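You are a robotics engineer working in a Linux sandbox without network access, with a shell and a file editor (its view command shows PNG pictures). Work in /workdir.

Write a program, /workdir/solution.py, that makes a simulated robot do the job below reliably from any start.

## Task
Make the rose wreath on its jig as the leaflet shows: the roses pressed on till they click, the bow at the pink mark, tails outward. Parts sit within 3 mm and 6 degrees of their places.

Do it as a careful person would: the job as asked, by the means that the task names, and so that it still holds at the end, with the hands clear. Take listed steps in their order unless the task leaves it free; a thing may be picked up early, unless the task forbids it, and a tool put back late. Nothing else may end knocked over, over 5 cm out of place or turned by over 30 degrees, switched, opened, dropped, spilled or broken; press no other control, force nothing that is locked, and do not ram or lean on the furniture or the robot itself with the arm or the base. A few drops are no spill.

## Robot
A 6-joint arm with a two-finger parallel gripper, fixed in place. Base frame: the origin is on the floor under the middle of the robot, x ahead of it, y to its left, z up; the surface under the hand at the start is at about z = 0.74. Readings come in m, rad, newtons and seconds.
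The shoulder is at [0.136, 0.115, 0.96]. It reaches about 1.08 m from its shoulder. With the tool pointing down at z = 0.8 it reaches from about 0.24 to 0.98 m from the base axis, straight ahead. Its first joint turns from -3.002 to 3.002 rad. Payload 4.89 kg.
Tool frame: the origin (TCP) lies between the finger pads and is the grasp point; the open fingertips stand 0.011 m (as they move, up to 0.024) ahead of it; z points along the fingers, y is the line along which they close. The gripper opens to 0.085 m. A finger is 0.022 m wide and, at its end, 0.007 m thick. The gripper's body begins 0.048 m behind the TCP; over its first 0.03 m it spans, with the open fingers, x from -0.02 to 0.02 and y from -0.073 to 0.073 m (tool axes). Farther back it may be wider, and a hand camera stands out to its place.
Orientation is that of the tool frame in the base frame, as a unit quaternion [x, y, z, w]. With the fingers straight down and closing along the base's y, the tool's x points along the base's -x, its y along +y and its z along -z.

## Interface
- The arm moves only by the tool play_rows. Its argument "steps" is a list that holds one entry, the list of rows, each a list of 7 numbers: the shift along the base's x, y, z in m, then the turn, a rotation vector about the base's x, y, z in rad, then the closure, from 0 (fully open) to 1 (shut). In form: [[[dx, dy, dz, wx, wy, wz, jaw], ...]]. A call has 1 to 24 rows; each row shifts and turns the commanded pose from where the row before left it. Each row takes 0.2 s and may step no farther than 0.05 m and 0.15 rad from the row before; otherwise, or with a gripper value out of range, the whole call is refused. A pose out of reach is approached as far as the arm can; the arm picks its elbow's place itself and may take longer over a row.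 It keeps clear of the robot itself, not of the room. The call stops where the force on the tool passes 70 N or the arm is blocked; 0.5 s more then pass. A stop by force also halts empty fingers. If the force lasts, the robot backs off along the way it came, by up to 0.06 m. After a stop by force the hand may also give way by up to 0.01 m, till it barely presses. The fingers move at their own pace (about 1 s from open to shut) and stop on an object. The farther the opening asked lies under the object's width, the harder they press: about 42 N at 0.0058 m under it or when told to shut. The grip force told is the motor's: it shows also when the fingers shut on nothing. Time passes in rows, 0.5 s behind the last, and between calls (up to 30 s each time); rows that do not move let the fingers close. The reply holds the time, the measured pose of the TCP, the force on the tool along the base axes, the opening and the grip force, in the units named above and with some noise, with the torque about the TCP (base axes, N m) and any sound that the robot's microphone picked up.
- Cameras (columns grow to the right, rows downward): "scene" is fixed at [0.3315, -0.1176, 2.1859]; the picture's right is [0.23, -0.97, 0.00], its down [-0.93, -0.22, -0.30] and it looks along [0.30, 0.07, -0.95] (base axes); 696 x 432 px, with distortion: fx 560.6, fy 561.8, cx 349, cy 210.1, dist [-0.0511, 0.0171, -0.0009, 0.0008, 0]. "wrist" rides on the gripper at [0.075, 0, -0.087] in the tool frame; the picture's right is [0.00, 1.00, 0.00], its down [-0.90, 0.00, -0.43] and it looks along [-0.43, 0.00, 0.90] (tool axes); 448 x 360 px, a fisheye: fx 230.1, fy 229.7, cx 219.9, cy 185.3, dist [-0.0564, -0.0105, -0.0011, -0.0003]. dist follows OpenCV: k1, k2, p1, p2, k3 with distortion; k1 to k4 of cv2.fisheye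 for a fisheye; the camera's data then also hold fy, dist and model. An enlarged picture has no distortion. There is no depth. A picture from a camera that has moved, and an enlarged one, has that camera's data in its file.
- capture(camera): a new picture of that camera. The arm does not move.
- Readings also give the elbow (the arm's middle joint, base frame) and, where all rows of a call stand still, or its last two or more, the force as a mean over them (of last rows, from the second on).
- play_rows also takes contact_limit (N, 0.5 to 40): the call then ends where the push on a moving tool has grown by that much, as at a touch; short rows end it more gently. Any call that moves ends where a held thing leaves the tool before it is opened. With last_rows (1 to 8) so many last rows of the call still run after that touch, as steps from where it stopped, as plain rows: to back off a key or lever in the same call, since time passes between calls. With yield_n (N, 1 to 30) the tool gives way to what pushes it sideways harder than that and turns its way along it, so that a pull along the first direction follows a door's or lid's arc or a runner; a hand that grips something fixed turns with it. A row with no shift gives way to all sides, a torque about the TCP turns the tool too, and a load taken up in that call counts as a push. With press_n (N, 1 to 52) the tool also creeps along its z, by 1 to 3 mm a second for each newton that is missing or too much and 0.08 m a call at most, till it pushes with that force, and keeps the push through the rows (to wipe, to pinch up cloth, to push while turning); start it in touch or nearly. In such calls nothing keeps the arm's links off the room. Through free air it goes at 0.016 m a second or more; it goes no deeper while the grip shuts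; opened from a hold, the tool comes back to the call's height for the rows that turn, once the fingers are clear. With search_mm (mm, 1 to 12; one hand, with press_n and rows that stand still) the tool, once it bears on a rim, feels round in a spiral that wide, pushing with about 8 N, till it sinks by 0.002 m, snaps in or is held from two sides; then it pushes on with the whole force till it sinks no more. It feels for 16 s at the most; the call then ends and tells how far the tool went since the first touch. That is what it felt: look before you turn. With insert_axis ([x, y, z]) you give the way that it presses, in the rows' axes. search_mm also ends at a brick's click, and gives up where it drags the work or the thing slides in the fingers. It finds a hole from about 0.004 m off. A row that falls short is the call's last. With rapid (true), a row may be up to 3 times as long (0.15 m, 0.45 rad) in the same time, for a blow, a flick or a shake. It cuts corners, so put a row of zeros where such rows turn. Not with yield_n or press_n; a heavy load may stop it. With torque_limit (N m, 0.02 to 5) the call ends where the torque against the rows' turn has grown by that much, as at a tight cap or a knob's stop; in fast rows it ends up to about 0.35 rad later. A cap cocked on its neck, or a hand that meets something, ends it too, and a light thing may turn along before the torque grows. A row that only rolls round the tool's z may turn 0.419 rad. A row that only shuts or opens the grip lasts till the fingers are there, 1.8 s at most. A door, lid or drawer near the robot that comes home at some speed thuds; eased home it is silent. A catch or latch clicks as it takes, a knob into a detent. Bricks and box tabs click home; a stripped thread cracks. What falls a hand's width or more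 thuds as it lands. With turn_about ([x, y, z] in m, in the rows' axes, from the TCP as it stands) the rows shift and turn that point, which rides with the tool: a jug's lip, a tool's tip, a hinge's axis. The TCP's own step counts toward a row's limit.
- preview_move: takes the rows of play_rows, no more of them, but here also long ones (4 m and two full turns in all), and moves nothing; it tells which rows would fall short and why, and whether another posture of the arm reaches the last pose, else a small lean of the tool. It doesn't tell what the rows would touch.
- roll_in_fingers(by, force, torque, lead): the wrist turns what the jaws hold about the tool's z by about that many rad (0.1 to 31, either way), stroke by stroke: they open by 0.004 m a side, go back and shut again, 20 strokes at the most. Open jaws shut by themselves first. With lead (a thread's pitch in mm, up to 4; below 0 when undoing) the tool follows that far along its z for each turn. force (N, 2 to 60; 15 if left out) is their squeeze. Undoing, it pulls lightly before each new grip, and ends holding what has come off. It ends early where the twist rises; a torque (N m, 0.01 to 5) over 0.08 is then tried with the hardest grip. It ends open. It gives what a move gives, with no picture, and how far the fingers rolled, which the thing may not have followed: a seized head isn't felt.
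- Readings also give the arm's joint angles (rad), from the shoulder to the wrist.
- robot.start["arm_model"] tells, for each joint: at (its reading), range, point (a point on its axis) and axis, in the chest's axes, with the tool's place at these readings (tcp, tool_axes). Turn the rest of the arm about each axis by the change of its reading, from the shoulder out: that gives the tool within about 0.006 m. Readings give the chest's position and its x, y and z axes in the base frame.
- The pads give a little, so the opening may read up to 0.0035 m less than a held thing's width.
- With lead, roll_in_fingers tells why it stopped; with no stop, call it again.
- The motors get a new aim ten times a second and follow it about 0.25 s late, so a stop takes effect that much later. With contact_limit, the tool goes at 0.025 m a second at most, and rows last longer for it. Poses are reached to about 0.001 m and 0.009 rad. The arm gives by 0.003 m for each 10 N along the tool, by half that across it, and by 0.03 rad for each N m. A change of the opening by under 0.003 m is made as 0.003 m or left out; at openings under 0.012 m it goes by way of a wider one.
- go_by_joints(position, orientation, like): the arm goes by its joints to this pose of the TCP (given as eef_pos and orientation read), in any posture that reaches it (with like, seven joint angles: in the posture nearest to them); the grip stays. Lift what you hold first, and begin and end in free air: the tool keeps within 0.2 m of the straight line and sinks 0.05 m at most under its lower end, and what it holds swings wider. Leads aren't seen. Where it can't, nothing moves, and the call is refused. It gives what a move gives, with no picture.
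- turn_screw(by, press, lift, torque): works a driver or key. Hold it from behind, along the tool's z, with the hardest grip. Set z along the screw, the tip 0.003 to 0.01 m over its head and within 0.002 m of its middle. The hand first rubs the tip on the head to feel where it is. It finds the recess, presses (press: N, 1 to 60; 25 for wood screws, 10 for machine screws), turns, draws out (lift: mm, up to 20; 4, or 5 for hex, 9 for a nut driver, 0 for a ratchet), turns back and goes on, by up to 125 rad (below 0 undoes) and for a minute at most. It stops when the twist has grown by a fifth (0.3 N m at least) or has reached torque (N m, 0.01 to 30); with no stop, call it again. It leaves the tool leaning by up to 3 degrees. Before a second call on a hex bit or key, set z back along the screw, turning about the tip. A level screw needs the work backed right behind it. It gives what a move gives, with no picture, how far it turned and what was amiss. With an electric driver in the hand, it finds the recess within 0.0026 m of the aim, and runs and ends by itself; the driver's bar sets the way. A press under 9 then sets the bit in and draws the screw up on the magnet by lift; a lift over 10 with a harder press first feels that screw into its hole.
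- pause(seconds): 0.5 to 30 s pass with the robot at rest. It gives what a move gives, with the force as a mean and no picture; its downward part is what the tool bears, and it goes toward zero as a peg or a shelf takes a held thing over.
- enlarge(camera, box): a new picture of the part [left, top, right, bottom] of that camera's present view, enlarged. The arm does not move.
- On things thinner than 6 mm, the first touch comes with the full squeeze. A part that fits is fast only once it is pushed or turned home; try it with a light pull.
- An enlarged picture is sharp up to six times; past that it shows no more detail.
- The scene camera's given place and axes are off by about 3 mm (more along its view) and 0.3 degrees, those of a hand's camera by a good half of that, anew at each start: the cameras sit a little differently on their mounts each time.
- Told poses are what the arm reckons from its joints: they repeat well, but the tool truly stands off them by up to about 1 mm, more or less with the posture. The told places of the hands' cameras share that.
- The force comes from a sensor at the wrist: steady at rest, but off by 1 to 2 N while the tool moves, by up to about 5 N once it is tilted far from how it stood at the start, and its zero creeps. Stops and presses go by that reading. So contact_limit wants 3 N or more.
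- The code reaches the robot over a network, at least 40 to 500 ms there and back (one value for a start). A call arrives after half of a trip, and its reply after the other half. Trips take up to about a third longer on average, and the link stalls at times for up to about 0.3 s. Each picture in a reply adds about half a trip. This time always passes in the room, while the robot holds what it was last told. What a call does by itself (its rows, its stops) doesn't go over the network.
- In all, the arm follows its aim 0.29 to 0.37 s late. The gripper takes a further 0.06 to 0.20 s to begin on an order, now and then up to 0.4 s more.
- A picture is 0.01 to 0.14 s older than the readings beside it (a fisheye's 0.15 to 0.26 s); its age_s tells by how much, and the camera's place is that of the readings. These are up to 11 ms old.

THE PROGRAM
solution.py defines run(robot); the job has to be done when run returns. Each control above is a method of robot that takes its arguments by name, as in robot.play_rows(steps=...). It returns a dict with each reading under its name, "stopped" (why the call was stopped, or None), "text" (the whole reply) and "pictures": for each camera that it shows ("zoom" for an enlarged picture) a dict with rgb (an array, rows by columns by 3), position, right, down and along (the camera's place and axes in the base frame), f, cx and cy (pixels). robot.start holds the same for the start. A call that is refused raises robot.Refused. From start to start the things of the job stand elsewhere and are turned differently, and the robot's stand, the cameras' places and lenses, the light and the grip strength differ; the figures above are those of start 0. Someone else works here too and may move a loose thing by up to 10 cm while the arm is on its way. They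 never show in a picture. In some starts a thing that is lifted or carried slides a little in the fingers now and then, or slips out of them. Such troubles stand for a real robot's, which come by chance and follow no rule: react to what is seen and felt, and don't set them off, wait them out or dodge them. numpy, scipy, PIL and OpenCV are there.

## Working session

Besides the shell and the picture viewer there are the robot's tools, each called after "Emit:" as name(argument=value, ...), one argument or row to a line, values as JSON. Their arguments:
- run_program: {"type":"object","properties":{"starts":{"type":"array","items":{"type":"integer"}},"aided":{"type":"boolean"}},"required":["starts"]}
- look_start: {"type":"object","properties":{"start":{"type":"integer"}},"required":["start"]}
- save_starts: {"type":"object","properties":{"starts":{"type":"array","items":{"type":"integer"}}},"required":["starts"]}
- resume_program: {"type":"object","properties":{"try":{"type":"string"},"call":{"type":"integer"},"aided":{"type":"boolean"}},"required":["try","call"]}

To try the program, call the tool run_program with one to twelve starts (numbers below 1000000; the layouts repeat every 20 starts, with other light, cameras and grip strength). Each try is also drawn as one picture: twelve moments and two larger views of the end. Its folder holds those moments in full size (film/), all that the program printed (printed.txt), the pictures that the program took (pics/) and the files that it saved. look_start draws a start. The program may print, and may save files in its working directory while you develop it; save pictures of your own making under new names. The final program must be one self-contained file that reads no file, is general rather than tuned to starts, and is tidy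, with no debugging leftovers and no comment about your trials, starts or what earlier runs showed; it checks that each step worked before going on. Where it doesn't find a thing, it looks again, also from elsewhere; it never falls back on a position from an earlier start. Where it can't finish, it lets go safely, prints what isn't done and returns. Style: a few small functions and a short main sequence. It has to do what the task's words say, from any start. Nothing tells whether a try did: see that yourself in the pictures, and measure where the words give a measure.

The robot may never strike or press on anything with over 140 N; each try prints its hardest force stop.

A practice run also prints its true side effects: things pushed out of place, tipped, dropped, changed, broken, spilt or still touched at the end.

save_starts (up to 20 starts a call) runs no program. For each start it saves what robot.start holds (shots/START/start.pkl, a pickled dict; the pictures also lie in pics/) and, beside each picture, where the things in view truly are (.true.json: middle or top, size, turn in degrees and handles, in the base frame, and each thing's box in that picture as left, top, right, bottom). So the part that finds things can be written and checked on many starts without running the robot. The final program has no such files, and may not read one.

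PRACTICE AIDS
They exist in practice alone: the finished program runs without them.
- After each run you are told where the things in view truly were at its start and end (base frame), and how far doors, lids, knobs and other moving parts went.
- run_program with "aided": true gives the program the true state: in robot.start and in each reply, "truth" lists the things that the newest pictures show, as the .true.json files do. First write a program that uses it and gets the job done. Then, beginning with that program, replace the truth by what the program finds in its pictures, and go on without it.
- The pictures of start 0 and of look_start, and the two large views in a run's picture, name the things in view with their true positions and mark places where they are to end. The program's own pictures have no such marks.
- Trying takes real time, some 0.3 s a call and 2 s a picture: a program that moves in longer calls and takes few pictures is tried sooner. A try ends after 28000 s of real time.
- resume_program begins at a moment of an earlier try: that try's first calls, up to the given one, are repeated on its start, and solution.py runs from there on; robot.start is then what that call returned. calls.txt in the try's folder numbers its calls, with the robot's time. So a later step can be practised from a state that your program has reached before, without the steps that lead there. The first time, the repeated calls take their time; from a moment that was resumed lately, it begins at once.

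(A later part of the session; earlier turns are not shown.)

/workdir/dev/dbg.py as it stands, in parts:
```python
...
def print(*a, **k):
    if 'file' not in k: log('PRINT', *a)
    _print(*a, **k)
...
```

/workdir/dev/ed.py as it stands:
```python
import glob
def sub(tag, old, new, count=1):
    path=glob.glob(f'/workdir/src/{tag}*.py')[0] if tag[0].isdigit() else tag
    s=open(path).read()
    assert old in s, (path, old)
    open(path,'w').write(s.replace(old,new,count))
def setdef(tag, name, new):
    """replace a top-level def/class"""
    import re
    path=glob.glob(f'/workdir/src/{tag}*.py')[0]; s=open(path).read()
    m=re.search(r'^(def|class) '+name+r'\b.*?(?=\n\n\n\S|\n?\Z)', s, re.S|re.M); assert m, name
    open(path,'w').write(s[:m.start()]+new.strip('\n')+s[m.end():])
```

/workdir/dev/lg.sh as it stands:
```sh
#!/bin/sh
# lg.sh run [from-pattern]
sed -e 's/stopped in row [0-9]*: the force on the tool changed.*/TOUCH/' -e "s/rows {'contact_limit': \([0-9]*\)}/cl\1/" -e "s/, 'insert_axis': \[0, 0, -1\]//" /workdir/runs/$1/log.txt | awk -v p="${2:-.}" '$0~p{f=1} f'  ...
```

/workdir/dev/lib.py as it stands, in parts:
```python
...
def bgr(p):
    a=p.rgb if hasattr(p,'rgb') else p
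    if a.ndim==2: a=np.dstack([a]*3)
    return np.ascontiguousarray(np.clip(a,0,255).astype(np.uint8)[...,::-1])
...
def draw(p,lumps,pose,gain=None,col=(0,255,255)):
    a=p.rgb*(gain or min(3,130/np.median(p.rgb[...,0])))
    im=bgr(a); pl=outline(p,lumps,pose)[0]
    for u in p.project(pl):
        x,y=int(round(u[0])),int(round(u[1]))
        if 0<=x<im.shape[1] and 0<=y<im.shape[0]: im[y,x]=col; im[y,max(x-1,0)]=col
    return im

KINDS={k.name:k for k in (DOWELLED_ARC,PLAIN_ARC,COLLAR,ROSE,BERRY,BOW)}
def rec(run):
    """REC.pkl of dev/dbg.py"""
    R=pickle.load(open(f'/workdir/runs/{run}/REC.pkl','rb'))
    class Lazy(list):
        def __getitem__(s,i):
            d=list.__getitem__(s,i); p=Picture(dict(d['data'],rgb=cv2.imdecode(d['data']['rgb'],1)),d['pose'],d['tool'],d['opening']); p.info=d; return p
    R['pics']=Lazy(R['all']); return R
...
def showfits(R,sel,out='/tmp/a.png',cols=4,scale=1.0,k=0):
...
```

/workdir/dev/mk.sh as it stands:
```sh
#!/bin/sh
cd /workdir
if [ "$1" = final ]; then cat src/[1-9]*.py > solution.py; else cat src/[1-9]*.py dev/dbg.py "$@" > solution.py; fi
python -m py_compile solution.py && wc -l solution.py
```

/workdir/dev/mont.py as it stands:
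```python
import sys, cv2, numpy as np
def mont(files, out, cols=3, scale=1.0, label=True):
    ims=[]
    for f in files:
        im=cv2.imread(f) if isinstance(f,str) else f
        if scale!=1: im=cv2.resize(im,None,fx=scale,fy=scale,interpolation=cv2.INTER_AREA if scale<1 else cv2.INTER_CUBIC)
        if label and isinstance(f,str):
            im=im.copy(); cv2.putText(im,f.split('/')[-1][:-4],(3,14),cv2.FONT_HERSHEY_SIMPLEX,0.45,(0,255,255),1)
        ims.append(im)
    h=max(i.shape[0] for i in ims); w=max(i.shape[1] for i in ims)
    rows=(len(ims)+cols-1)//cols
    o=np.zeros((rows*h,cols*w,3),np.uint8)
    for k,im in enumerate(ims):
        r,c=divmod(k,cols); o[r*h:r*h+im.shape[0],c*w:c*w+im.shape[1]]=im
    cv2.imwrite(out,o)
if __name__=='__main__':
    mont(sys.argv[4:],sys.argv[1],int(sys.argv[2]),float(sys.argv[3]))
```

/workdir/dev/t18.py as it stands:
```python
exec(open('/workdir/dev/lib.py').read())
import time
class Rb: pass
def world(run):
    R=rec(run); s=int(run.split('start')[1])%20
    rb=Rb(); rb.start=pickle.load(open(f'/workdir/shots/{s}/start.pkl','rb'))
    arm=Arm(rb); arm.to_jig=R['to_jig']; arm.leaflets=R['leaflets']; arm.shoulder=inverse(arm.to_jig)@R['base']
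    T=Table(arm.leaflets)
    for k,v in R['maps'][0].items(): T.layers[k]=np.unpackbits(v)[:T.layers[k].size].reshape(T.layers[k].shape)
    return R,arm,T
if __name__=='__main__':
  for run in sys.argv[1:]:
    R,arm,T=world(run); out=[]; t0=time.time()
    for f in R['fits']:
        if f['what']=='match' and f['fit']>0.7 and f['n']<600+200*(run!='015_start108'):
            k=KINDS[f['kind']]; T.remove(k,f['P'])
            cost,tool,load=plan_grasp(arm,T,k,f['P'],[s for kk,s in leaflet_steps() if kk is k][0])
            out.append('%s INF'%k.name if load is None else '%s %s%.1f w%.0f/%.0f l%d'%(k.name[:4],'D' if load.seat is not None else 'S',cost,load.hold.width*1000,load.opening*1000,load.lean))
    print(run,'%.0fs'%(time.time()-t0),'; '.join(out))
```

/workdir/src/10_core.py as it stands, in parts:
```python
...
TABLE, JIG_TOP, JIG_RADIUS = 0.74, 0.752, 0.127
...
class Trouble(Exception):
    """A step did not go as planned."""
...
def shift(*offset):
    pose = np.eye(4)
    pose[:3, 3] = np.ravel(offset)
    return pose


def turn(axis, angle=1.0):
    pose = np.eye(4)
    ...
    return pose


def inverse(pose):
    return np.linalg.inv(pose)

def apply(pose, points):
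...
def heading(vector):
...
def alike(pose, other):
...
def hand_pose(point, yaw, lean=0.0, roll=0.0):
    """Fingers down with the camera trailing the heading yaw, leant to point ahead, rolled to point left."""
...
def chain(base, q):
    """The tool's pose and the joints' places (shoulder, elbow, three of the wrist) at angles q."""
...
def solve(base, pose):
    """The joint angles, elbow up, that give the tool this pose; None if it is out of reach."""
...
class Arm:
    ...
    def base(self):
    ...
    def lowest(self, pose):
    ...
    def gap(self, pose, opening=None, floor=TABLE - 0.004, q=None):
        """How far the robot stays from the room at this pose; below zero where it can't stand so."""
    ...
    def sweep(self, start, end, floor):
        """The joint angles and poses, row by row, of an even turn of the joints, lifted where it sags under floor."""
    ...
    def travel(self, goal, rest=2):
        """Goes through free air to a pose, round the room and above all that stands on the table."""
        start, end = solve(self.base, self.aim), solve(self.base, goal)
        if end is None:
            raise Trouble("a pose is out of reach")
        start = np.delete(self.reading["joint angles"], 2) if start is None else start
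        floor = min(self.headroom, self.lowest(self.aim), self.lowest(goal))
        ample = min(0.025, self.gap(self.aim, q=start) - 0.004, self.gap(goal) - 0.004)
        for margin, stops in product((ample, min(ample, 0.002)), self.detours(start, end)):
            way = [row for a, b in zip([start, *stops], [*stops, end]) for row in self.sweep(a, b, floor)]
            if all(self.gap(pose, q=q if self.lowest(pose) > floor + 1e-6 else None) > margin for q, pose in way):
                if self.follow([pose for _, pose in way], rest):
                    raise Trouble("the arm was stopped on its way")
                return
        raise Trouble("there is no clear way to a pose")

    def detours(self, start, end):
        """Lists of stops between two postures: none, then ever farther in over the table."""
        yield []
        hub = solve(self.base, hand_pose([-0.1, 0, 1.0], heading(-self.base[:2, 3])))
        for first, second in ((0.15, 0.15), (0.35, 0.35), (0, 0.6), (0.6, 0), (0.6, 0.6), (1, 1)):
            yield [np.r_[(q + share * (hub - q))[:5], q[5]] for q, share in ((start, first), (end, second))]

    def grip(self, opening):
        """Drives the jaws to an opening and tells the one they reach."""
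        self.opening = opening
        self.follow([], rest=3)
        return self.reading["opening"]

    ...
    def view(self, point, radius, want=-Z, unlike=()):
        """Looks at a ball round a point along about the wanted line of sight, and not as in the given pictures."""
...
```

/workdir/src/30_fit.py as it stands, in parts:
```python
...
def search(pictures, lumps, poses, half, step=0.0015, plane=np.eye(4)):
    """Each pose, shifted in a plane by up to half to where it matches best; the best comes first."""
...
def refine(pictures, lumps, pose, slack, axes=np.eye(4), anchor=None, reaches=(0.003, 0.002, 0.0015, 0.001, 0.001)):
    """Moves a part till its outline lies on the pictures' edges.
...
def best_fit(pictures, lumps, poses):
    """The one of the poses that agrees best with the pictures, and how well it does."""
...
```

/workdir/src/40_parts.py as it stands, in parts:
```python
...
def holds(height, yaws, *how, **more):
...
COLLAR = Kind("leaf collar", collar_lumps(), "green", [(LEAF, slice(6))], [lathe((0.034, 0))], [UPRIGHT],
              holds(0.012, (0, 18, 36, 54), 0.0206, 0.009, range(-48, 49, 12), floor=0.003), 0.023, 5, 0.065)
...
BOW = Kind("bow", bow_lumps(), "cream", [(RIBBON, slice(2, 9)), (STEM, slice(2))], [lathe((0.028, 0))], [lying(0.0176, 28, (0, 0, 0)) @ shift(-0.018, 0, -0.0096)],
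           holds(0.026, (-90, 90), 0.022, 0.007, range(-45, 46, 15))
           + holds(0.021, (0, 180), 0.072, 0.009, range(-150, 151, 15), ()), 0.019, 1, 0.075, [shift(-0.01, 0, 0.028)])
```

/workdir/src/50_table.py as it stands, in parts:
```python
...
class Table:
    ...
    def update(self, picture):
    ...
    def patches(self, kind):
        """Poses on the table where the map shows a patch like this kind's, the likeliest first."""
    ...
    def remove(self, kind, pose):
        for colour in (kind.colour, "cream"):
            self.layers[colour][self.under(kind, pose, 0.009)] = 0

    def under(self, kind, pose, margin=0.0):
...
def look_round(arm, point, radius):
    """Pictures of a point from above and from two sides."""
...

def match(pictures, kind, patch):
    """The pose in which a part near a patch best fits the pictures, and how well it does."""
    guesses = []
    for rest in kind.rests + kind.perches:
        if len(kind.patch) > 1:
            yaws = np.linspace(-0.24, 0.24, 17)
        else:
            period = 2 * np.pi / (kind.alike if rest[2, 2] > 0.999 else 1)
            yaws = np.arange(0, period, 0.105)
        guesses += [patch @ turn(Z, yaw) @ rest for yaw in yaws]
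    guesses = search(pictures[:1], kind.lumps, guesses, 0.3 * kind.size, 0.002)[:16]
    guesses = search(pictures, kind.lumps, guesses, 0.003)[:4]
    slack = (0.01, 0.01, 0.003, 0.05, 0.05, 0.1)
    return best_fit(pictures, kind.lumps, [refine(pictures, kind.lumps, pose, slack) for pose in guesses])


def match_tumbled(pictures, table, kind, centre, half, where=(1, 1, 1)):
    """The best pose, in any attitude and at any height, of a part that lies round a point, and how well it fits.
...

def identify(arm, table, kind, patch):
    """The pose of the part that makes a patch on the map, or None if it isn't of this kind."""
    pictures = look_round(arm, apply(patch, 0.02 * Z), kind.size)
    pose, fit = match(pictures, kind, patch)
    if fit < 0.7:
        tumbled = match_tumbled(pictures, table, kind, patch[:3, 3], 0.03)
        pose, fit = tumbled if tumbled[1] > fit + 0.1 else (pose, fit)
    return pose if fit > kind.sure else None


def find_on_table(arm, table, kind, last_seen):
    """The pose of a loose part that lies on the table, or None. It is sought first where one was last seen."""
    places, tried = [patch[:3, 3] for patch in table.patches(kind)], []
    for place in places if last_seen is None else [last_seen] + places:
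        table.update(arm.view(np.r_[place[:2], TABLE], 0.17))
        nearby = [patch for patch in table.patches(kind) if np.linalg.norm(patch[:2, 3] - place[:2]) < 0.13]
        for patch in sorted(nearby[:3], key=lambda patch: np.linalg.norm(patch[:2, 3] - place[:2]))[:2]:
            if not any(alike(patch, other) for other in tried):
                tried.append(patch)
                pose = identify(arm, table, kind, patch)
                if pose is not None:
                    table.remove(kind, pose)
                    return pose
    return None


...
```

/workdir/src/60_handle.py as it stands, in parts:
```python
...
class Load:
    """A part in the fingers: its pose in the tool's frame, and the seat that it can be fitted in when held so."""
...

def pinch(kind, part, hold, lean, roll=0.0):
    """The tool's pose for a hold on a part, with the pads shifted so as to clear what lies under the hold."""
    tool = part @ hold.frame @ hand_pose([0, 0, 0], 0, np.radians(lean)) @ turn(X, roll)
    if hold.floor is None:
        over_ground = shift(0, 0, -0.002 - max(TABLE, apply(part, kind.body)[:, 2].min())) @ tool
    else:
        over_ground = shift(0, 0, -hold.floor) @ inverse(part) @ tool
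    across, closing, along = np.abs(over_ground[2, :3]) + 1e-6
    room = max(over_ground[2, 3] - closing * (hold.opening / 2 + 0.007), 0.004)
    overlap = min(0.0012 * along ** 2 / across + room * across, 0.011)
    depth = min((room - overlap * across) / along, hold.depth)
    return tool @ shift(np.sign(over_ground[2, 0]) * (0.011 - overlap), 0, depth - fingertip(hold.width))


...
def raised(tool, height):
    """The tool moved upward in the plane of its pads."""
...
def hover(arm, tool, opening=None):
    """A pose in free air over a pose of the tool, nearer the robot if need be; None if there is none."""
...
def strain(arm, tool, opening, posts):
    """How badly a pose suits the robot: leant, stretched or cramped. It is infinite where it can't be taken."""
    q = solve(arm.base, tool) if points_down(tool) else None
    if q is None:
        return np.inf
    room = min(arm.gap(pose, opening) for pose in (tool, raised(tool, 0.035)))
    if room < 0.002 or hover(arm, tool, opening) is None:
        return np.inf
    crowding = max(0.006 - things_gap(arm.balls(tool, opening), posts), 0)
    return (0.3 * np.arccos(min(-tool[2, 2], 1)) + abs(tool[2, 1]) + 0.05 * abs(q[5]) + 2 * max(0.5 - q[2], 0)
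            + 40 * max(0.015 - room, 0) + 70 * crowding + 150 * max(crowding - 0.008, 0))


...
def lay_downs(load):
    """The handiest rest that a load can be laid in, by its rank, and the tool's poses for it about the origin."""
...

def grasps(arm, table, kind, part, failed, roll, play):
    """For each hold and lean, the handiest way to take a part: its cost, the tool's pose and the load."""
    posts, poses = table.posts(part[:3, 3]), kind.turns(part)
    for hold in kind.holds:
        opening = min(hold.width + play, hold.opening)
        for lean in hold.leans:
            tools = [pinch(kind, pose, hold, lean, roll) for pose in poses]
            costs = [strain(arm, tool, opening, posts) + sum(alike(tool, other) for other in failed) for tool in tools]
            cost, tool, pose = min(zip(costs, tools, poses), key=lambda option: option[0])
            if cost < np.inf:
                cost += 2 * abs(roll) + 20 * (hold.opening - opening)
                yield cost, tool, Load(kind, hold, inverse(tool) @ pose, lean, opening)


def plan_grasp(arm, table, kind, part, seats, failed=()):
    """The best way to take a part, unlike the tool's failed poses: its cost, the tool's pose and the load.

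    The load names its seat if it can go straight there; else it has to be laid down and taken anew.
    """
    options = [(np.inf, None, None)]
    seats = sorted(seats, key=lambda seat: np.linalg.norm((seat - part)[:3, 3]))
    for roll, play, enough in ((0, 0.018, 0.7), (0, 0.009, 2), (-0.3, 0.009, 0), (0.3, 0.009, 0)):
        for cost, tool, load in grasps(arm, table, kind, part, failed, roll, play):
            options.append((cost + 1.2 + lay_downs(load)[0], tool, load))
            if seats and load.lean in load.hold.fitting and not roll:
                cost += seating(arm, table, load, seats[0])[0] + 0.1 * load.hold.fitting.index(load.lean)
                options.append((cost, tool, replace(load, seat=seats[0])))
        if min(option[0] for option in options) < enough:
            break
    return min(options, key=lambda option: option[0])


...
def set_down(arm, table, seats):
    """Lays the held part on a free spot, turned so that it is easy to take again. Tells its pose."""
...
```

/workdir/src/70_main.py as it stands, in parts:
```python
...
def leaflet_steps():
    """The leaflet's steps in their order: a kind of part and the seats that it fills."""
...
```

```bash
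cd /workdir; W=150 dev/lg.sh 016_start113 | grep -A12 "SEATED berry" | tail -13; cat > /tmp/v.py <<'E'
exec(open('/workdir/dev/t18.py').read().split("if __name__")[0])
R,arm,T=world('016_start113')
f=[f for f in R['fits'] if f['what']=='match' and f['kind']=='bow'][-1]; P=f['P']; T.remove(BOW,P); print(P[:3,3],np.degrees(heading(P[:3,0])),arm.base[:3,3])
arm.headroom=0.838
pt=apply(P,0.024*Z)
print('yaw\\lean',list(range(30,76,5)))
for yaw in range(-100,50,10):
    row=''
    for lean in range(30,76,5):
        tool=hand_pose(pt,np.radians(yaw),np.radians(lean))@shift(0,0,-0.016); s=''
        for flip in (0,np.pi):
            t=tool@turn(Z,flip); q=solve(arm.base,t)
            s+='.' if q is None else 'r' if min(arm.gap(t,0.04),arm.gap(raised(t,0.035),0.04))<0.002 else 'h' if hover(arm,t,0.04) is None else 'O'
        row+=' '+s
    print('%5d'%yaw,row)
showfits(R,lambda g:g is f,'/tmp/a.png'); ims=[draw(R['pics'][i],BOW.lumps,P) for i in f['pics']]+[bgr(R['pics'][f['pics'][0]-1].rgb*1.5)]
cv2.imwrite('/tmp/a.png',np.hstack([cv2.resize(i,(400,400)) for i in ims]))
E
python /tmp/v.py
```

```text
 574 t1064 SEATED berry pick fit 0.65 [ 0.4 -0.6 -1.8  0.4 -0.4 -0.1]
 582 t1073 match bow (167.2 -456.5 759.7) yaw -148 tilt 21 fit 0.45
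 582 t1073 tumbled  bow (156.8 -538.6 771.3) yaw 101 tilt 168 fit 0.21 ('true', array([ 133.4, -462.3,  773. ]), 'tilt', 2)
 584 t1084 PRINT Trying again: there is no place to look from.
 594 t1103 match bow (152.3 -453.1 767.1) yaw -156 tilt 2 fit 0.85
 594 t1103 plan cost inf
 594 t1103 PRINT Trying again: the bow is out of reach.
 604 t1117 match bow (152.4 -452.9 767.2) yaw -156 tilt 2 fit 0.79
 604 t1117 plan cost inf
 604 t1117 PRINT Trying again: the bow is out of reach.
 614 t1137 match bow (152.4 -453.2 767.0) yaw -156 tilt 2 fit 0.85
 614 t1137 plan cost inf
 614 t1137 PRINT Trying again: the bow is out of reach.
[ 0.1524 -0.4529  0.7673] -156.37018662705745 [-0.7494  0.1007  0.9602]
yaw\lean [30, 35, 40, 45, 50, 55, 60, 65, 70, 75]
 -100  .. .. .. .. .. .. .. .. .. ..
  -90  .. .. .. .. .. .. .. .. .. ..
  -80  .. .. .. .. .. .. .. .. .. ..
  -70  .. .. .. .. .. .. .. .. .. ..
  -60  .. .. .. .. OO OO OO .. .. ..
  -50  .. .. OO O. O. O. O. O. r. r.
  -40  .. .. O. O. O. O. O. O. r. r.
  -30  .. .. O. O. O. O. O. O. r. r.
  -20  .. .. OO OO OO OO OO OO r. r.
  -10  .. .. OO OO OO OO OO OO rr rr
    0  .. .. .. .. rr rr rr rr .. ..
   10  .. .. .. .. .. .. .. .. .. ..
   20  .. .. .. .. .. .. .. .. .. ..
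   30  .. .. .. .. .. .. .. .. .. ..
   40  .. .. .. .. .. .. .. .. .. ..
```

View /tmp/a.png

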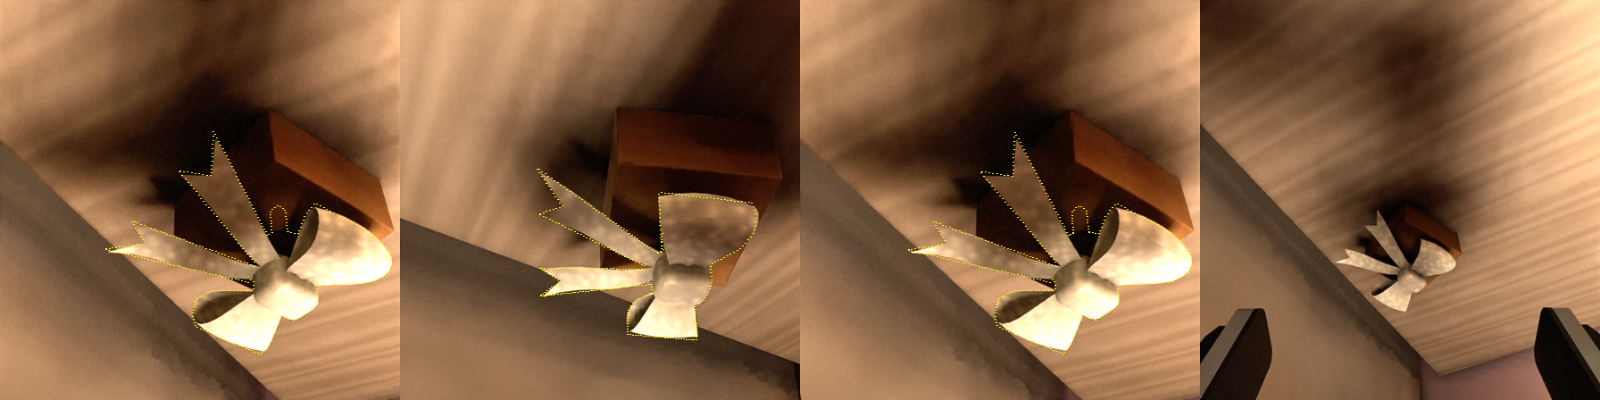

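```bash
cd /workdir && grep -h -A3 "pick bow" runs/0{09,10,11,14,15,16}_*/log.txt | grep "pick bow\|load o\|PRINT" | cut -c11-100 | awk '/pick/{printf "\n%s",substr($0,1,44);next}{printf " |%s",substr($0,1,75)}'; echo; cat > /tmp/v.py <<'E'
exec(open('/workdir/dev/t18.py').read().split("if __name__")[0])
R,arm,T=world('016_start113')
f=[f for f in R['fits'] if f['what']=='match' and f['kind']=='bow'][-1]; P=f['P']; T.remove(BOW,P)
arm.headroom=0.838
for h in BOW.holds[:2]:
  for lean in (-45,45):
    for roll in (-0.3,0,0.3):
        t=pinch(BOW,P,h,lean,roll); q=solve(arm.base,t)
        print(lean,roll,'head %.0f lean %.0f'%(np.degrees(heading(t[:3,2])),np.degrees(np.arccos(-t[2,2]))),q is not None and np.degrees(q).round(),arm.gap(t,0.04),arm.gap(raised(t,0.035),0.04))
E
python /tmp/v.py
```

```text
 pick bow direct lean 2 q [-42.  71.  25.  9 |   load o 22.0 fit 0.80 -> 0.78 [ 0.2 -0.1 -0.3 -0.2  0.   0.1] |   load o 22.0 fit 0.63 -> 0.63 [ 0.6  0.  -0.8  0.1 -0.1  0.1]
 pick bow direct lean 28 q [-48.  64.  40.   |   load o 21.8 fit 0.84 -> 0.86 [ 0.4  0.5 -0.5  0.3  0.2  0.5]
 pick bow STAGE lean 30 q [-31.  76.  28. 13 |   load o 22.3 fit 0.23 -> 0.52 [-0.7  1.6 -0.2 -0.5 -0.6  2. ]
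 pick bow direct lean 28 q [-53.  40.  94. 1 |   load o 22.1 fit 0.91 -> 0.92 [-0.3 -0.2 -0.3 -0.2 -0.3 -0.1]
 pick bow STAGE lean 30 q [-34.  72.  33. 11 |   load o 22.3 fit 0.49 -> 0.66 [-1.6  0.8 -0.2 -0.6 -0.4  1. ]
 pick bow direct lean 28 q [-61.  43.  86. 1 |   load o 22.0 fit 0.86 -> 0.91 [-0.4 -0.6 -0.7 -0.1 -0.4  0.2]
 pick bow STAGE w72 l30 lean 32 q [-41.  85. |   load o 72.7 fit 0.50 -> 0.52 [ 0.2 -0.1  0.   0.1  0.9 -0.2]
 pick bow direct w22 l0 lean 28 q [-60.  39. |   load o 22.0 fit 0.95 -> 0.97 [-0.1 -0.5 -0.5 -0.1  0.   0.2]
 pick bow STAGE w72 l75 lean 47 q [-18.  84. | PRINT Trying again: the bow has moved.
 pick bow STAGE w72 l-75 lean 47 q [ -18.    |   load o 73.2 fit 0.90 -> 0.89 [ 0.2  0.4  0.3 -0.  -0.2  0.1]
 pick bow direct w22 l0 lean 28 q [-48.  35. |   load o 22.0 fit 0.89 -> 0.90 [ 0.1 -0.5 -0.1 -0.  -0.3  0. ]
 pick bow direct w22 l0 lean 28 q [-39.  31. |   load o 22.0 fit 0.90 -> 0.90 [-0.2 -0.3 -0.1 -0.3 -0.1  0.1]
 pick bow STAGE w22 l45 lean 45 q [-34.  88. |   load o 24.1 fit 0.29 -> 0.59 [-2.2  2.3 -2.4 -0.6  4.1  1.4]
 pick bow direct w22 l0 lean 28 q [-62.  42. |   load o 22.1 fit 0.94 -> 0.95 [-0.1 -0.5 -0.1 -0.2 -0.2  0.1]
 pick bow STAGE w72 l-45 lean 6 q [-23.  30. |   load o 72.8 fit 0.94 -> 0.95 [-0.2 -0.  -0.1 -0.4 -0.   0. ]
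 pick bow direct w22 l0 lean 28 q [-46.  16. |   load o 22.1 fit 0.90 -> 0.94 [-0.5 -0.6 -0.4 -0.1 -0.2  0.1]
 pick bow direct w22 l0 lean 2 q [-42.  62.  |   load o 22.0 fit 0.90 -> 0.89 [ 0.4  0.1 -0.2  0.  -0.1 -0.3]
 pick bow direct w22 l0 lean 28 q [-45.  57. |   load o 22.1 fit 0.85 -> 0.86 [ 0.5 -0.4 -0.6  0.1 -0.4 -0.2]
 pick bow STAGE w72 l30 lean 45 q [-41.  86. | PRINT Trying again: the bow has moved.
 pick bow STAGE w72 l30 lean 36 q [-36.  86. |   load o 70.1 fit 0.37 -> 0.42 [ 0.   0.6  0.3 -0.  -0.2  0.7]
 pick bow direct w22 l0 lean 28 q [-56.  40. |   load o 22.1 fit 0.95 -> 0.98 [-0.4 -0.6 -0.5  0.   0.1  0.1]
 pick bow direct w22 l0 lean 2 q [-88.  60.  |   load o 22.1 fit 0.90 -> 0.92 [ 0.3 -0.1 -0.8  0.7 -0.6 -0.5]
 pick bow STAGE w72 o85 l30 lean 2 q [-34.   |   load o 72.8 fit 0.83 -> 0.83 [-0.2 -0.   0.3  0.   0.3 -0. ]
 pick bow direct w22 o40 l0 lean 28 q [-26.  |   load o 22.0 fit 0.95 -> 0.94 [ 0.4  0.5 -0.8 -0.3 -0.1  0.1]
 pick bow direct w22 o40 l0 lean 28 q [-49.  |   load o 22.0 fit 0.88 -> 0.90 [ 0.3 -0.6 -0.9 -0.1 -0.1 -0.1]
 pick bow direct w22 o40 l0 lean 28 q [-76.  |   load o 21.9 fit 0.83 -> 0.86 [ 0.6  0.6 -0.5  0.2 -0.4  0.2]
 pick bow STAGE w72 o81 l30 lean 36 q [-44.  |   load o 70.4 fit 0.45 -> 0.52 [ 0.4  0.5  0.5  0.1 -0.6  0.7]
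 pick bow direct w22 o40 l0 lean 28 q [-62.  |   load o 22.0 fit 0.86 -> 0.98 [-0.6 -1.  -0.4 -0.1  0.   0.1]
 pick bow direct w22 o40 l0 lean 2 q [-48.   |   load o 21.9 fit 0.55 -> 0.54 [ 0.4 -0.1 -0.6  0.1 -0.6 -0.5]
-45 -0.3 head -88 lean 47 False -1.0 -1.0
-45 0 head -64 lean 45 False -1.0 -1.0
-45 0.3 head -41 lean 49 [ -38.   82.   28.  158.   92. -159.] 0.07383171751522387 0.0688665437517924
45 -0.3 head 136 lean 47 False -1.0 -1.0
45 0 head 112 lean 45 False -1.0 -1.0
45 0.3 head 88 lean 48 False -1.0 -1.0
-45 -0.3 head 88 lean 48 False -1.0 -1.0
-45 0 head 112 lean 45 False -1.0 -1.0
-45 0.3 head 136 lean 47 False -1.0 -1.0
45 -0.3 head -41 lean 49 [-38.  82.  28. 158.  92.  21.] 0.07383171751522387 0.0688665437517924
45 0 head -64 lean 45 False -1.0 -1.0
45 0.3 head -88 lean 47 False -1.0 -1.0
```

```bash
cd /workdir && W=150 dev/lg.sh 016_start115 | grep -B5 -A7 "Trying" | grep -v "true in hand"; W=150 dev/lg.sh 016_start128 | grep -A12 "has moved" | grep -v "true in hand"
```

```text
 187 t 356 plan cost 1.47
 187 t 356 pick leaf collar STAGE w21 o39 l48 lean 48 q [-74.  81.  34. 158.  65. -25.]
 192 t 362    cl6 z 768.4 F [ 1.9 -0.2 -0.4] o 38.4 
 196 t 370   load o 20.4 fit 0.87 -> 0.98 [0.7 0.2 0.6 0.1 1.5 0.2]
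 196 t 370 PRINT Trying again: there is no clear way to a pose.
 201 t 386    cl4 z 770.9 F [1.8 1.3 1.6] o 20.4 TOUCH
 213 t 411 match leaf collar (-259.5 0.5 739.9) yaw 29 tilt 0 fit 0.98
 213 t 411 plan cost 0.25
 213 t 411 pick leaf collar direct w21 o39 l0 lean 0 q [-55.  22. 130. 152.  90. -21.]
 222 t 421    cl6 z 769.1 F [ 0.6 -0.5  0.1] o 39.3 TOUCH
 226 t 430   load o 20.4 fit 0.99 -> 0.99 [-0.6  0.3  0.3 -0.1  0.4 -0.3]
--
 482 t 916 pick rose direct w49 o67 l0 lean 1 q [-78.  15. 140. 157.  90.  -9.]
 491 t 926    cl6 z 775.9 F [ 0.4 -1.  -1. ] o 67.2 
 495 t 936   load o 48.3 fit 0.97 -> 0.98 [ 0.6  0.3 -0.1  0.2  0.7  0. ]
 496 t 936    rows {} z 884.3 F [ 0.3 -1.4 -1.4] o 12.9 heard: thud | stopped in row 15: the held thing left the tool; the commanded pose is now the m
 496 t 940 PRINT Trying again: the rose has slipped out.
 505 t 958 tumbled JIG rose False fit 0.00 ('true', array([-229.1,   81.5,  761. ]), 'tilt', 180)
 505 t 958 tumbled JIG rose False fit 0.00 ('true', array([-229.1,   81.5,  761. ]), 'tilt', 180)
 515 t 977 match rose (-200.2 406.2 738.6) yaw 6 tilt 2 fit 0.90
 515 t 977 plan cost 0.05
 515 t 977 pick rose direct w49 o67 l0 lean 2 q [-14.  42.  90. 134.  90.  10.]
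 519 t 983    cl6 z 777.2 F [-0.2 -1.9 -0.8] o 67.2 
 523 t 991   load o 49.5 fit 0.92 -> 0.99 [ 0.   0.3 -0.4  0.2  0.9 -0. ]
--
 597 t1130    cl4 z 772.8 F [1.4 0.7 1.5] o 48.9 TOUCH
 609 t1156 match rose (-325.9 223.5 748.9) yaw -116 tilt 60 fit 0.84
 609 t1156 plan cost 0.52
 609 t1156 pick rose direct w49 o67 l0 lean 60 q [-59.  56. 153. 228.  32. 112.]
 616 t1168    cl6 z 784.0 F [ 0.  -2.7 -2.4] o 67.2 
 616 t1172 PRINT Trying again: the fingers can't get round the rose.
 628 t1194 match rose (-326.2 223.4 748.8) yaw -116 tilt 60 fit 0.83
 628 t1194 plan cost 0.88
 628 t1194 pick rose direct w49 o67 l0 lean 60 q [-60.  52. 154. 224.  32. -40.]
 637 t1205    cl6 z 780.4 F [ 0.  -3.  -1.7] o 67.2 
 641 t1214   load o 49.5 fit 0.82 -> 0.97 [-0.2 -0.  -1.   0.1 -0.7  0. ]
 644 t1221   load o 49.5 fit 0.95 -> 0.99 [-0.3  0.  -0.5  0.1 -0.1  0.1]
 558 t1302 PRINT Trying again: the berry pick has moved.
 567 t1322 tumbled JIG berry pick False fit 0.00 ('true', array([122. , 263.3, 765. ]), 'tilt', 135)
 567 t1322 tumbled JIG berry pick False fit 0.00 ('true', array([122. , 263.3, 765. ]), 'tilt', 135)
 575 t1342 match berry pick (128.7 261.2 771.6) yaw -19 tilt 135 fit 0.90
 575 t1342 plan cost 1.24
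 575 t1342 pick berry pick STAGE w32 o50 l-135 lean 1 q [ -1.  58.  58. 116.  91.  17.]
 583 t1356    cl6 z 767.1 F [ 0.3 -0.3  1.7] o 50.0 
 587 t1367   load o 32.7 fit 0.75 -> 0.75 [ 0.2  0.  -0.1 -0.  -0.   0.1]
 590 t1377    cl4 z 764.4 F [0.6 0.6 1.2] o 32.7 TOUCH
 602 t1405 match berry pick (-263.6 360.0 754.5) yaw 133 tilt 90 fit 0.89
 602 t1405 plan cost 0.70
 602 t1405 pick berry pick direct w32 o50 l45 lean 45 q [  16.   47.  148.  239.  101. -168.]
```

```bash
cd /workdir && cat > /tmp/v.py <<'E'
exec(open('/workdir/dev/t18.py').read().split("if __name__")[0])
for run,n in (('016_start115',196),('015_start109',366)):
    R,arm,T=world(run)
    f=[f for f in R['fits'] if f['what']=='load' and f['n']==n][0]; tool=R['pics'][f['pics'][0]].tool
    arm.reading=dict(arm.reading); b=inverse(arm.to_jig)@tool; arm.reading.update(eef_pos=b[:3,3],orientation=Rotation.from_matrix(b[:3,:3]).as_quat(),opening=0.0205); arm.aim=tool
    arm.load=Load(COLLAR,COLLAR.holds[0],inverse(tool)@f['P'],48,0.039); arm.headroom=0.808
    def travel(goal,rest=0):
        start,end=solve(arm.base,arm.aim),solve(arm.base,goal); print(np.degrees(start).round(),np.degrees(end).round(),arm.lowest(arm.aim),arm.lowest(goal),arm.gap(arm.aim),arm.gap(goal))
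        floor=min(arm.headroom,arm.lowest(arm.aim),arm.lowest(goal))
        for stops in arm.detours(start,end):
            way=[row for a,b in zip([start,*stops],[*stops,end]) for row in arm.sweep(a,b,floor)]
            print(' '.join('%.0f'%(1000*arm.gap(pose,q=q if arm.lowest(pose)>floor+1e-6 else None)) for q,pose in way[:12]))
        raise Trouble
    arm.travel=travel
    with suppress(Trouble): set_down(arm,T,leaflet_steps()[2][1])
E
python /tmp/v.py
```

```text
[-74.  74.  37. 153.  65. -25.] [-127.   14.  157.  180.   41.  -78.] 0.8147245231245452 0.8160000000000001 0.04246255621904799 0.18129294023654877
21 2 -14 -27 -36 -42 -44 -43 -39 -30 -19 -4
49 36 17 47 54 39 28 20 16 15 18 25
48 21 1 -2 14 33 58 86 114 114 109 106
42 42 43 44 48 54 62 73 84 97 110 123
46 17 1 -3 23 52 83 116 123 131 141 154
46 17 1 -3 23 52 83 116 134 153 173 194
49 23 -1 2 8 32 58 87 116 148 181 215
[-14.  65.  35. 112.  86. -20.] [-41.   2. 143. 157.  91.   4.] 0.8135782114727532 0.8160000000000001 0.033908879935120706 0.14284285231475985
55 78 94 90 87 85 85 85 84 80 79 80
17 17 16 47 77 106 134 138 134 132 131 130
16 15 42 72 91 111 134 161 189 195 190 186
34 34 33 46 67 87 108 133 160 189 219 237
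16 15 40 69 100 132 165 171 179 190 205 205
16 15 40 69 100 132 165 182 201 221 242 263
15 16 31 57 84 112 141 171 201 231 262 293
```

```bash
cd /workdir && cat > /tmp/e.py <<'E'
exec(open('/workdir/dev/ed.py').read())
s=open('/workdir/src/10_core.py').read()
a=s.index('    def detours(self'); b=s.index('    def grip(self')
s=s[:a]+'''    def stops_inward(self, q):
        """A posture, and others ever farther in over the table: straight in, or with the hand turning upright."""
        middle, pose = np.array([-0.1, 0, 1.0]), chain(self.base, q)[0]
        hub = solve(self.base, hand_pose(middle, heading(-self.base[:2, 3])))
        stops = [q]
        for share in (0.2, 0.5, 1):
            stops += [np.r_[(q + share * (hub - q))[:5], q[5]],
                      solve(self.base, shift(0.7 * share * (middle - pose[:3, 3])) @ pose)]
        return [stop for stop in stops if stop is not None]

    def detours(self, start, end):
        """Ways between two postures, as lists of postures; the shortest comes first."""
        ways = [[start] * (a is not start) + [a, b] + [end] * (b is not end)
                for a, b in product(self.stops_inward(start), self.stops_inward(end))]
        return sorted(ways, key=lambda way: np.linalg.norm(np.diff(way, axis=0), axis=1).sum())

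'''+s[b:]
open('/workdir/src/10_core.py','w').write(s)
sub('10',"for a, b in zip([start, *stops], [*stops, end]) for row","for a, b in zip(stops, stops[1:]) for row")
sub('60',"+ 2 * max(0.5 - q[2], 0)\n","+ 3 * max(abs(q[2] - 1.45) - 1, 0)\n")
# skews
sub('60','''def pinch(kind, part, hold, lean, roll=0.0):''','''def pinch(kind, part, hold, lean, skew):''')
sub('60','''    tool = part @ hold.frame @ hand_pose([0, 0, 0], 0, np.radians(lean)) @ turn(X, roll)''','''    tool = part @ hold.frame @ hand_pose([0, 0, 0], skew[0], np.radians(lean)) @ turn(X, skew[1])''')
sub('60',"def grasps(arm, table, kind, part, failed, roll, play):","def grasps(arm, table, kind, part, failed, skew, play):")
sub('60','''the tool's pose and the load."""
    posts, poses''','''the tool's pose and the load.

    skew is a twist and a roll of the pads against the part, play the room between the open jaws and the part.
    """
    posts, poses''')
sub('60',"pinch(kind, pose, hold, lean, roll)","pinch(kind, pose, hold, lean, skew)")
sub('60',"cost += 2 * abs(roll) + 20","cost += 1.5 * abs(skew[0]) + 2 * abs(skew[1]) + 20")
sub('60','''    for roll, play, enough in ((0, 0.018, 0.7), (0, 0.009, 2), (-0.3, 0.009, 0), (0.3, 0.009, 0)):
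        for cost, tool, load in grasps(arm, table, kind, part, failed, roll, play):
            options.append((cost + 1.2 + lay_downs(load)[0], tool, load))
            if seats and load.lean in load.hold.fitting and not roll:''','''    for skew, play in product(((0, 0), (-0.35, 0), (0.35, 0), (0, -0.3), (0, 0.3)), (0.018, 0.009)):
        for cost, tool, load in grasps(arm, table, kind, part, failed, skew, play):
            options.append((cost + 1.2 + min(lay_downs(load)[0], 1.5), tool, load))
            if seats and load.lean in load.hold.fitting and not any(skew):''')
sub('60',"        if min(option[0] for option in options) < enough:","        if min(option[0] for option in options) < (0.7 if play > 0.01 else 1.8):")
sub('40',"holds(0.026, (-90, 90), 0.022, 0.007, range(-45, 46, 15))","holds(0.026, (-90, 90), 0.022, 0.007, range(-45, 46, 15), floor=0.017)")
# match: each rest gets its own share
setdef('50','match','''def match(pictures, kind, patch):
    """The pose in which a part near a patch best fits the pictures, and how well it does."""
    guesses = []
    for rest in kind.rests + kind.perches:
        period = 2 * np.pi / (kind.alike if rest[2, 2] > 0.999 else 1)
        yaws = np.linspace(-0.24, 0.24, 17) if len(kind.patch) > 1 else np.arange(0, period, 0.105)
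        poses = [patch @ turn(Z, yaw) @ rest for yaw in yaws]
        guesses += search(pictures[:1], kind.lumps, poses, 0.4 * kind.size, 0.002)[:8]
    guesses = search(pictures, kind.lumps, guesses, 0.003)[:4]
    slack = (0.01, 0.01, 0.003, 0.05, 0.05, 0.1)
    return best_fit(pictures, kind.lumps, [refine(pictures, kind.lumps, pose, slack) for pose in guesses])
''')
setdef('50','find_on_table','''def find_on_table(arm, table, kind, last_seen):
    """The pose of a loose part that lies on the table, or None. It is sought first where one was last seen."""
    places, tried = [patch[:3, 3] for patch in table.patches(kind)], []
    for place in places if last_seen is None else [last_seen] + places:
        with suppress(Trouble):
            table.update(arm.view(np.r_[place[:2], TABLE], 0.17))
        nearby = [patch for patch in table.patches(kind) if np.linalg.norm(patch[:2, 3] - place[:2]) < 0.13]
        for patch in sorted(nearby[:3], key=lambda patch: np.linalg.norm(patch[:2, 3] - place[:2]))[:2]:
            if not any(alike(patch, other) for other in tried):
                tried.append(patch)
                with suppress(Trouble):
                    return identify(arm, table, kind, patch)
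    return None
''')
setdef('50','identify','''def identify(arm, table, kind, patch):
    """The pose of the part of this kind that makes a patch on the map; the patch is taken off the map."""
    pictures = look_round(arm, apply(patch, 0.025 * Z), kind.size)
    pose, fit = match(pictures, kind, patch)
    if fit < 0.7:
        tumbled = match_tumbled(pictures, table, kind, patch[:3, 3], 0.03)
        pose, fit = tumbled if tumbled[1] > fit + 0.1 else (pose, fit)
    if fit < kind.sure:
        raise Trouble(f"this is no {kind.name}")
    table.remove(kind, pose)
    return pose
''')
E
python /tmp/e.py; python /tmp/v.py 2>&1 | grep -v "^\[" | awk '{m=99; for(i=1;i<=NF;i++) if($i<m) m=$i; printf "%d ", m}'; echo; sed -i "s/ and f\['n'\]<600+200\*(run!='015_start108')/ and f['n']<600+200*(run not in ('015_start108','016_start113'))/" dev/t18.py; sed -i "s/load.opening\*1000,load.lean))/load.opening*1000,load.lean)+(' skew' if abs(abs((inverse(tool)@f['P']@load.hold.frame)[1,1])-1)>0.01 and k.alike==1 else ''))/" dev/t18.py; python dev/t18.py 016_start113 016_start115 016_start116 015_start111 011_start6; cat > /tmp/v2.py <<'E'
exec(open('/workdir/dev/lib.py').read())
import time
for run in ('016_start113','015_start111','016_start116','016_start128','011_start6','011_start5'):
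    R=rec(run); out=[]
    for f in R['fits']:
        if f['what']=='match' and f['kind'] in ('bow','berry pick') and len(out)<7:
            t=time.time(); P,fit=match([R['pics'][i] for i in f['pics']],KINDS[f['kind']],f['patch']); out.append('%s %.2f>%.2f %.1fs'%(f['kind'][:3],f['fit'],fit,time.time()-t))
    print(run,'; '.join(out))
E
python /tmp/v2.py
```

```text
42 42 -1 -1 28 40 42 28 -1 -1 -1 -1 21 25 28 -1 -1 21 -1 42 -1 -1 21 -1 21 16 15 -1 -1 22 15 -1 -1 -1 21 15 15 -2 21 -4 -1 -1 6 -1 15 15 21 -1 15 34 21 34 14 19 21 14 19 15 34 16 34 15 14 21 21 14 16 19 19 15 15 16 16 15 34 13 15 14 21 14 21 19 15 15 15 15 16 19 21 16 15 14 21 15 15 19 16 15 
016_start113 3s dowe D2.6 w39/57 l0; dowe D0.3 w39/57 l0; plai D0.4 w39/57 l0; plai S1.5 w39/57 l-30; leaf S1.3 w21/39 l24; leaf D0.1 w21/39 l0; leaf D0.1 w21/39 l0; leaf D0.2 w21/39 l0; leaf D0.1 w21/39 l0; rose D0.1 w49/67 l0; rose D0.1 w49/67 l0; rose D0.1 w49/67 l0; rose D0.2 w49/67 l0; berr D0.6 w32/50 l45; berr D0.8 w32/50 l45; bow S2.9 w22/31 l45 skew
016_start115 5s dowe D0.4 w39/57 l0; dowe D0.2 w39/57 l0; plai D0.3 w39/57 l0; plai D0.4 w39/57 l0; leaf S1.4 w21/39 l36; leaf D0.1 w21/39 l0; leaf D0.0 w21/39 l0; leaf D0.0 w21/39 l0; leaf D0.0 w21/39 l0; rose D0.1 w49/67 l0; rose D0.0 w49/67 l0; rose D0.1 w49/67 l0; rose D0.1 w49/67 l0; rose S2.5 w49/67 l120; rose D1.2 w49/67 l0; rose D1.2 w49/67 l0; berr S1.5 w59/77 l0; berr D0.6 w32/50 l45; berr D0.7 w32/50 l45; bow D0.9 w22/40 l0
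016_start116 5s dowe D0.6 w39/57 l0; dowe D1.6 w39/57 l0; plai D1.5 w39/48 l0; plai S2.3 w39/57 l0 skew; leaf D0.1 w21/39 l0; leaf S1.3 w21/39 l24; leaf D0.1 w21/39 l0; leaf D0.1 w21/39 l0; leaf D0.0 w21/39 l0; rose D0.1 w49/67 l0; rose D0.2 w49/67 l0; rose S1.3 w49/67 l60; rose D0.2 w49/67 l0; rose D0.1 w49/67 l0; rose S1.3 w49/67 l15; rose D0.1 w49/67 l0; rose S1.3 w49/67 l60; rose S1.2 w49/67 l60; rose D0.1 w49/67 l0; berr D0.7 w32/50 l60; berr D1.2 w32/50 l45; bow S2.0 w22/40 l45 skew; bow D0.9 w22/40 l0
015_start111 4s dowe D0.3 w39/57 l0; dowe S1.9 w39/48 l30; plai D0.3 w39/57 l0; plai D0.4 w39/57 l0; leaf D0.1 w21/39 l0; leaf D0.1 w21/39 l0; leaf S1.3 w21/39 l24; leaf D0.1 w21/39 l0; leaf D0.1 w21/39 l0; rose D0.1 w49/67 l0; rose S1.4 w49/67 l45; rose D0.2 w49/67 l0; rose D0.1 w49/67 l0; rose D0.1 w49/67 l0; rose D0.1 w49/67 l0; berr D0.7 w32/50 l45; berr D1.3 w32/50 l60; bow S3.1 w72/85 l30 skew; bow D0.9 w22/40 l0
011_start6 6s dowe D0.3 w39/57 l0; dowe D0.3 w39/57 l0; plai D0.4 w39/57 l0; plai D0.8 w39/57 l0; leaf S1.3 w21/39 l12; leaf D0.1 w21/39 l0; leaf D0.0 w21/39 l0; leaf D0.0 w21/39 l0; leaf D0.0 w21/39 l0; rose D0.1 w49/67 l0; rose D0.1 w49/67 l0; rose D0.3 w49/67 l0; rose D0.2 w49/67 l0; rose S2.3 w49/67 l90; rose S2.3 w49/67 l90; rose S1.2 w49/67 l60; rose D0.1 w49/67 l0; berr D0.6 w32/50 l45; berr S1.8 w15/33 l120; berr D0.6 w32/50 l45; bow S1.5 w72/85 l75; bow S1.5 w72/85 l75; bow D0.9 w22/40 l0; bow D0.9 w22/40 l0
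016_start113 ber 0.91>0.91 1.7s; ber 0.87>0.87 1.6s; bow 0.45>0.72 2.7s; bow 0.85>0.85 2.6s; bow 0.79>0.79 2.7s; bow 0.85>0.85 2.7s; bow 0.83>0.83 2.7s
015_start111 ber 0.88>0.88 1.6s; ber 0.87>0.87 1.6s; bow 0.58>0.58 2.5s; bow 0.83>0.83 2.5s; bow 0.92>0.92 2.8s
016_start116 ber 0.89>0.89 1.6s; ber 0.89>0.89 1.5s; bow 0.86>0.86 2.6s; bow 0.91>0.91 2.8s
016_start128 ber 0.81>0.81 1.5s; ber 0.90>0.90 1.6s; ber 0.89>0.89 1.5s; ber 0.75>0.75 1.7s; ber 0.91>0.91 1.6s; bow 0.89>0.89 2.9s
011_start6 ber 0.89>0.89 1.6s; ber 0.79>0.79 1.5s; ber 0.90>0.90 1.7s; bow 0.80>0.85 2.6s; bow 0.81>0.85 2.6s; bow 0.87>0.90 2.9s; bow 0.86>0.91 2.9s
011_start5 ber 0.86>0.86 1.5s; ber 0.89>0.89 1.5s; ber 0.90>0.90 1.4s; ber 0.90>0.90 1.6s; bow 0.78>0.83 2.6s; bow 0.86>0.92 3.0s
```

```bash
cd /workdir && cat > /tmp/e.py <<'E'
exec(open('/workdir/dev/ed.py').read())
sub('10','''        ways = [[start] * (a is not start) + [a, b] + [end] * (b is not end)
                for a, b in product(self.stops_inward(start), self.stops_inward(end))]''','''        ways = [[start, a, b, end] for a, b in product(self.stops_inward(start), self.stops_inward(end))]''')
sub('10',"for a, b in zip(stops, stops[1:]) for row","for a, b in zip(stops, stops[1:]) if a is not b for row")
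sub('50','''        for colour in (kind.colour, "cream"):
            self.layers[colour][self.under(kind, pose, 0.009)] = 0''','''        for colour in (kind.colour, "cream"):
            self.layers[colour][self.under(kind, pose, 0.04 if kind is BOW else 0.009)] = 0''')
E
python /tmp/e.py; python dev/t18.py 016_start113 016_start116 015_start111 | sed 's/dowe.*berr//'; dev/mk.sh
```

```text
016_start113 3s  D0.8 w32/50 l45; bow S2.1 w22/40 l45 skew
016_start116 5s  D1.2 w32/50 l45; bow S2.0 w22/40 l45 skew; bow D0.9 w22/40 l0
015_start111 4s  D1.3 w32/50 l60; bow S3.1 w72/85 l30 skew; bow D0.9 w22/40 l0
1583 solution.py
```

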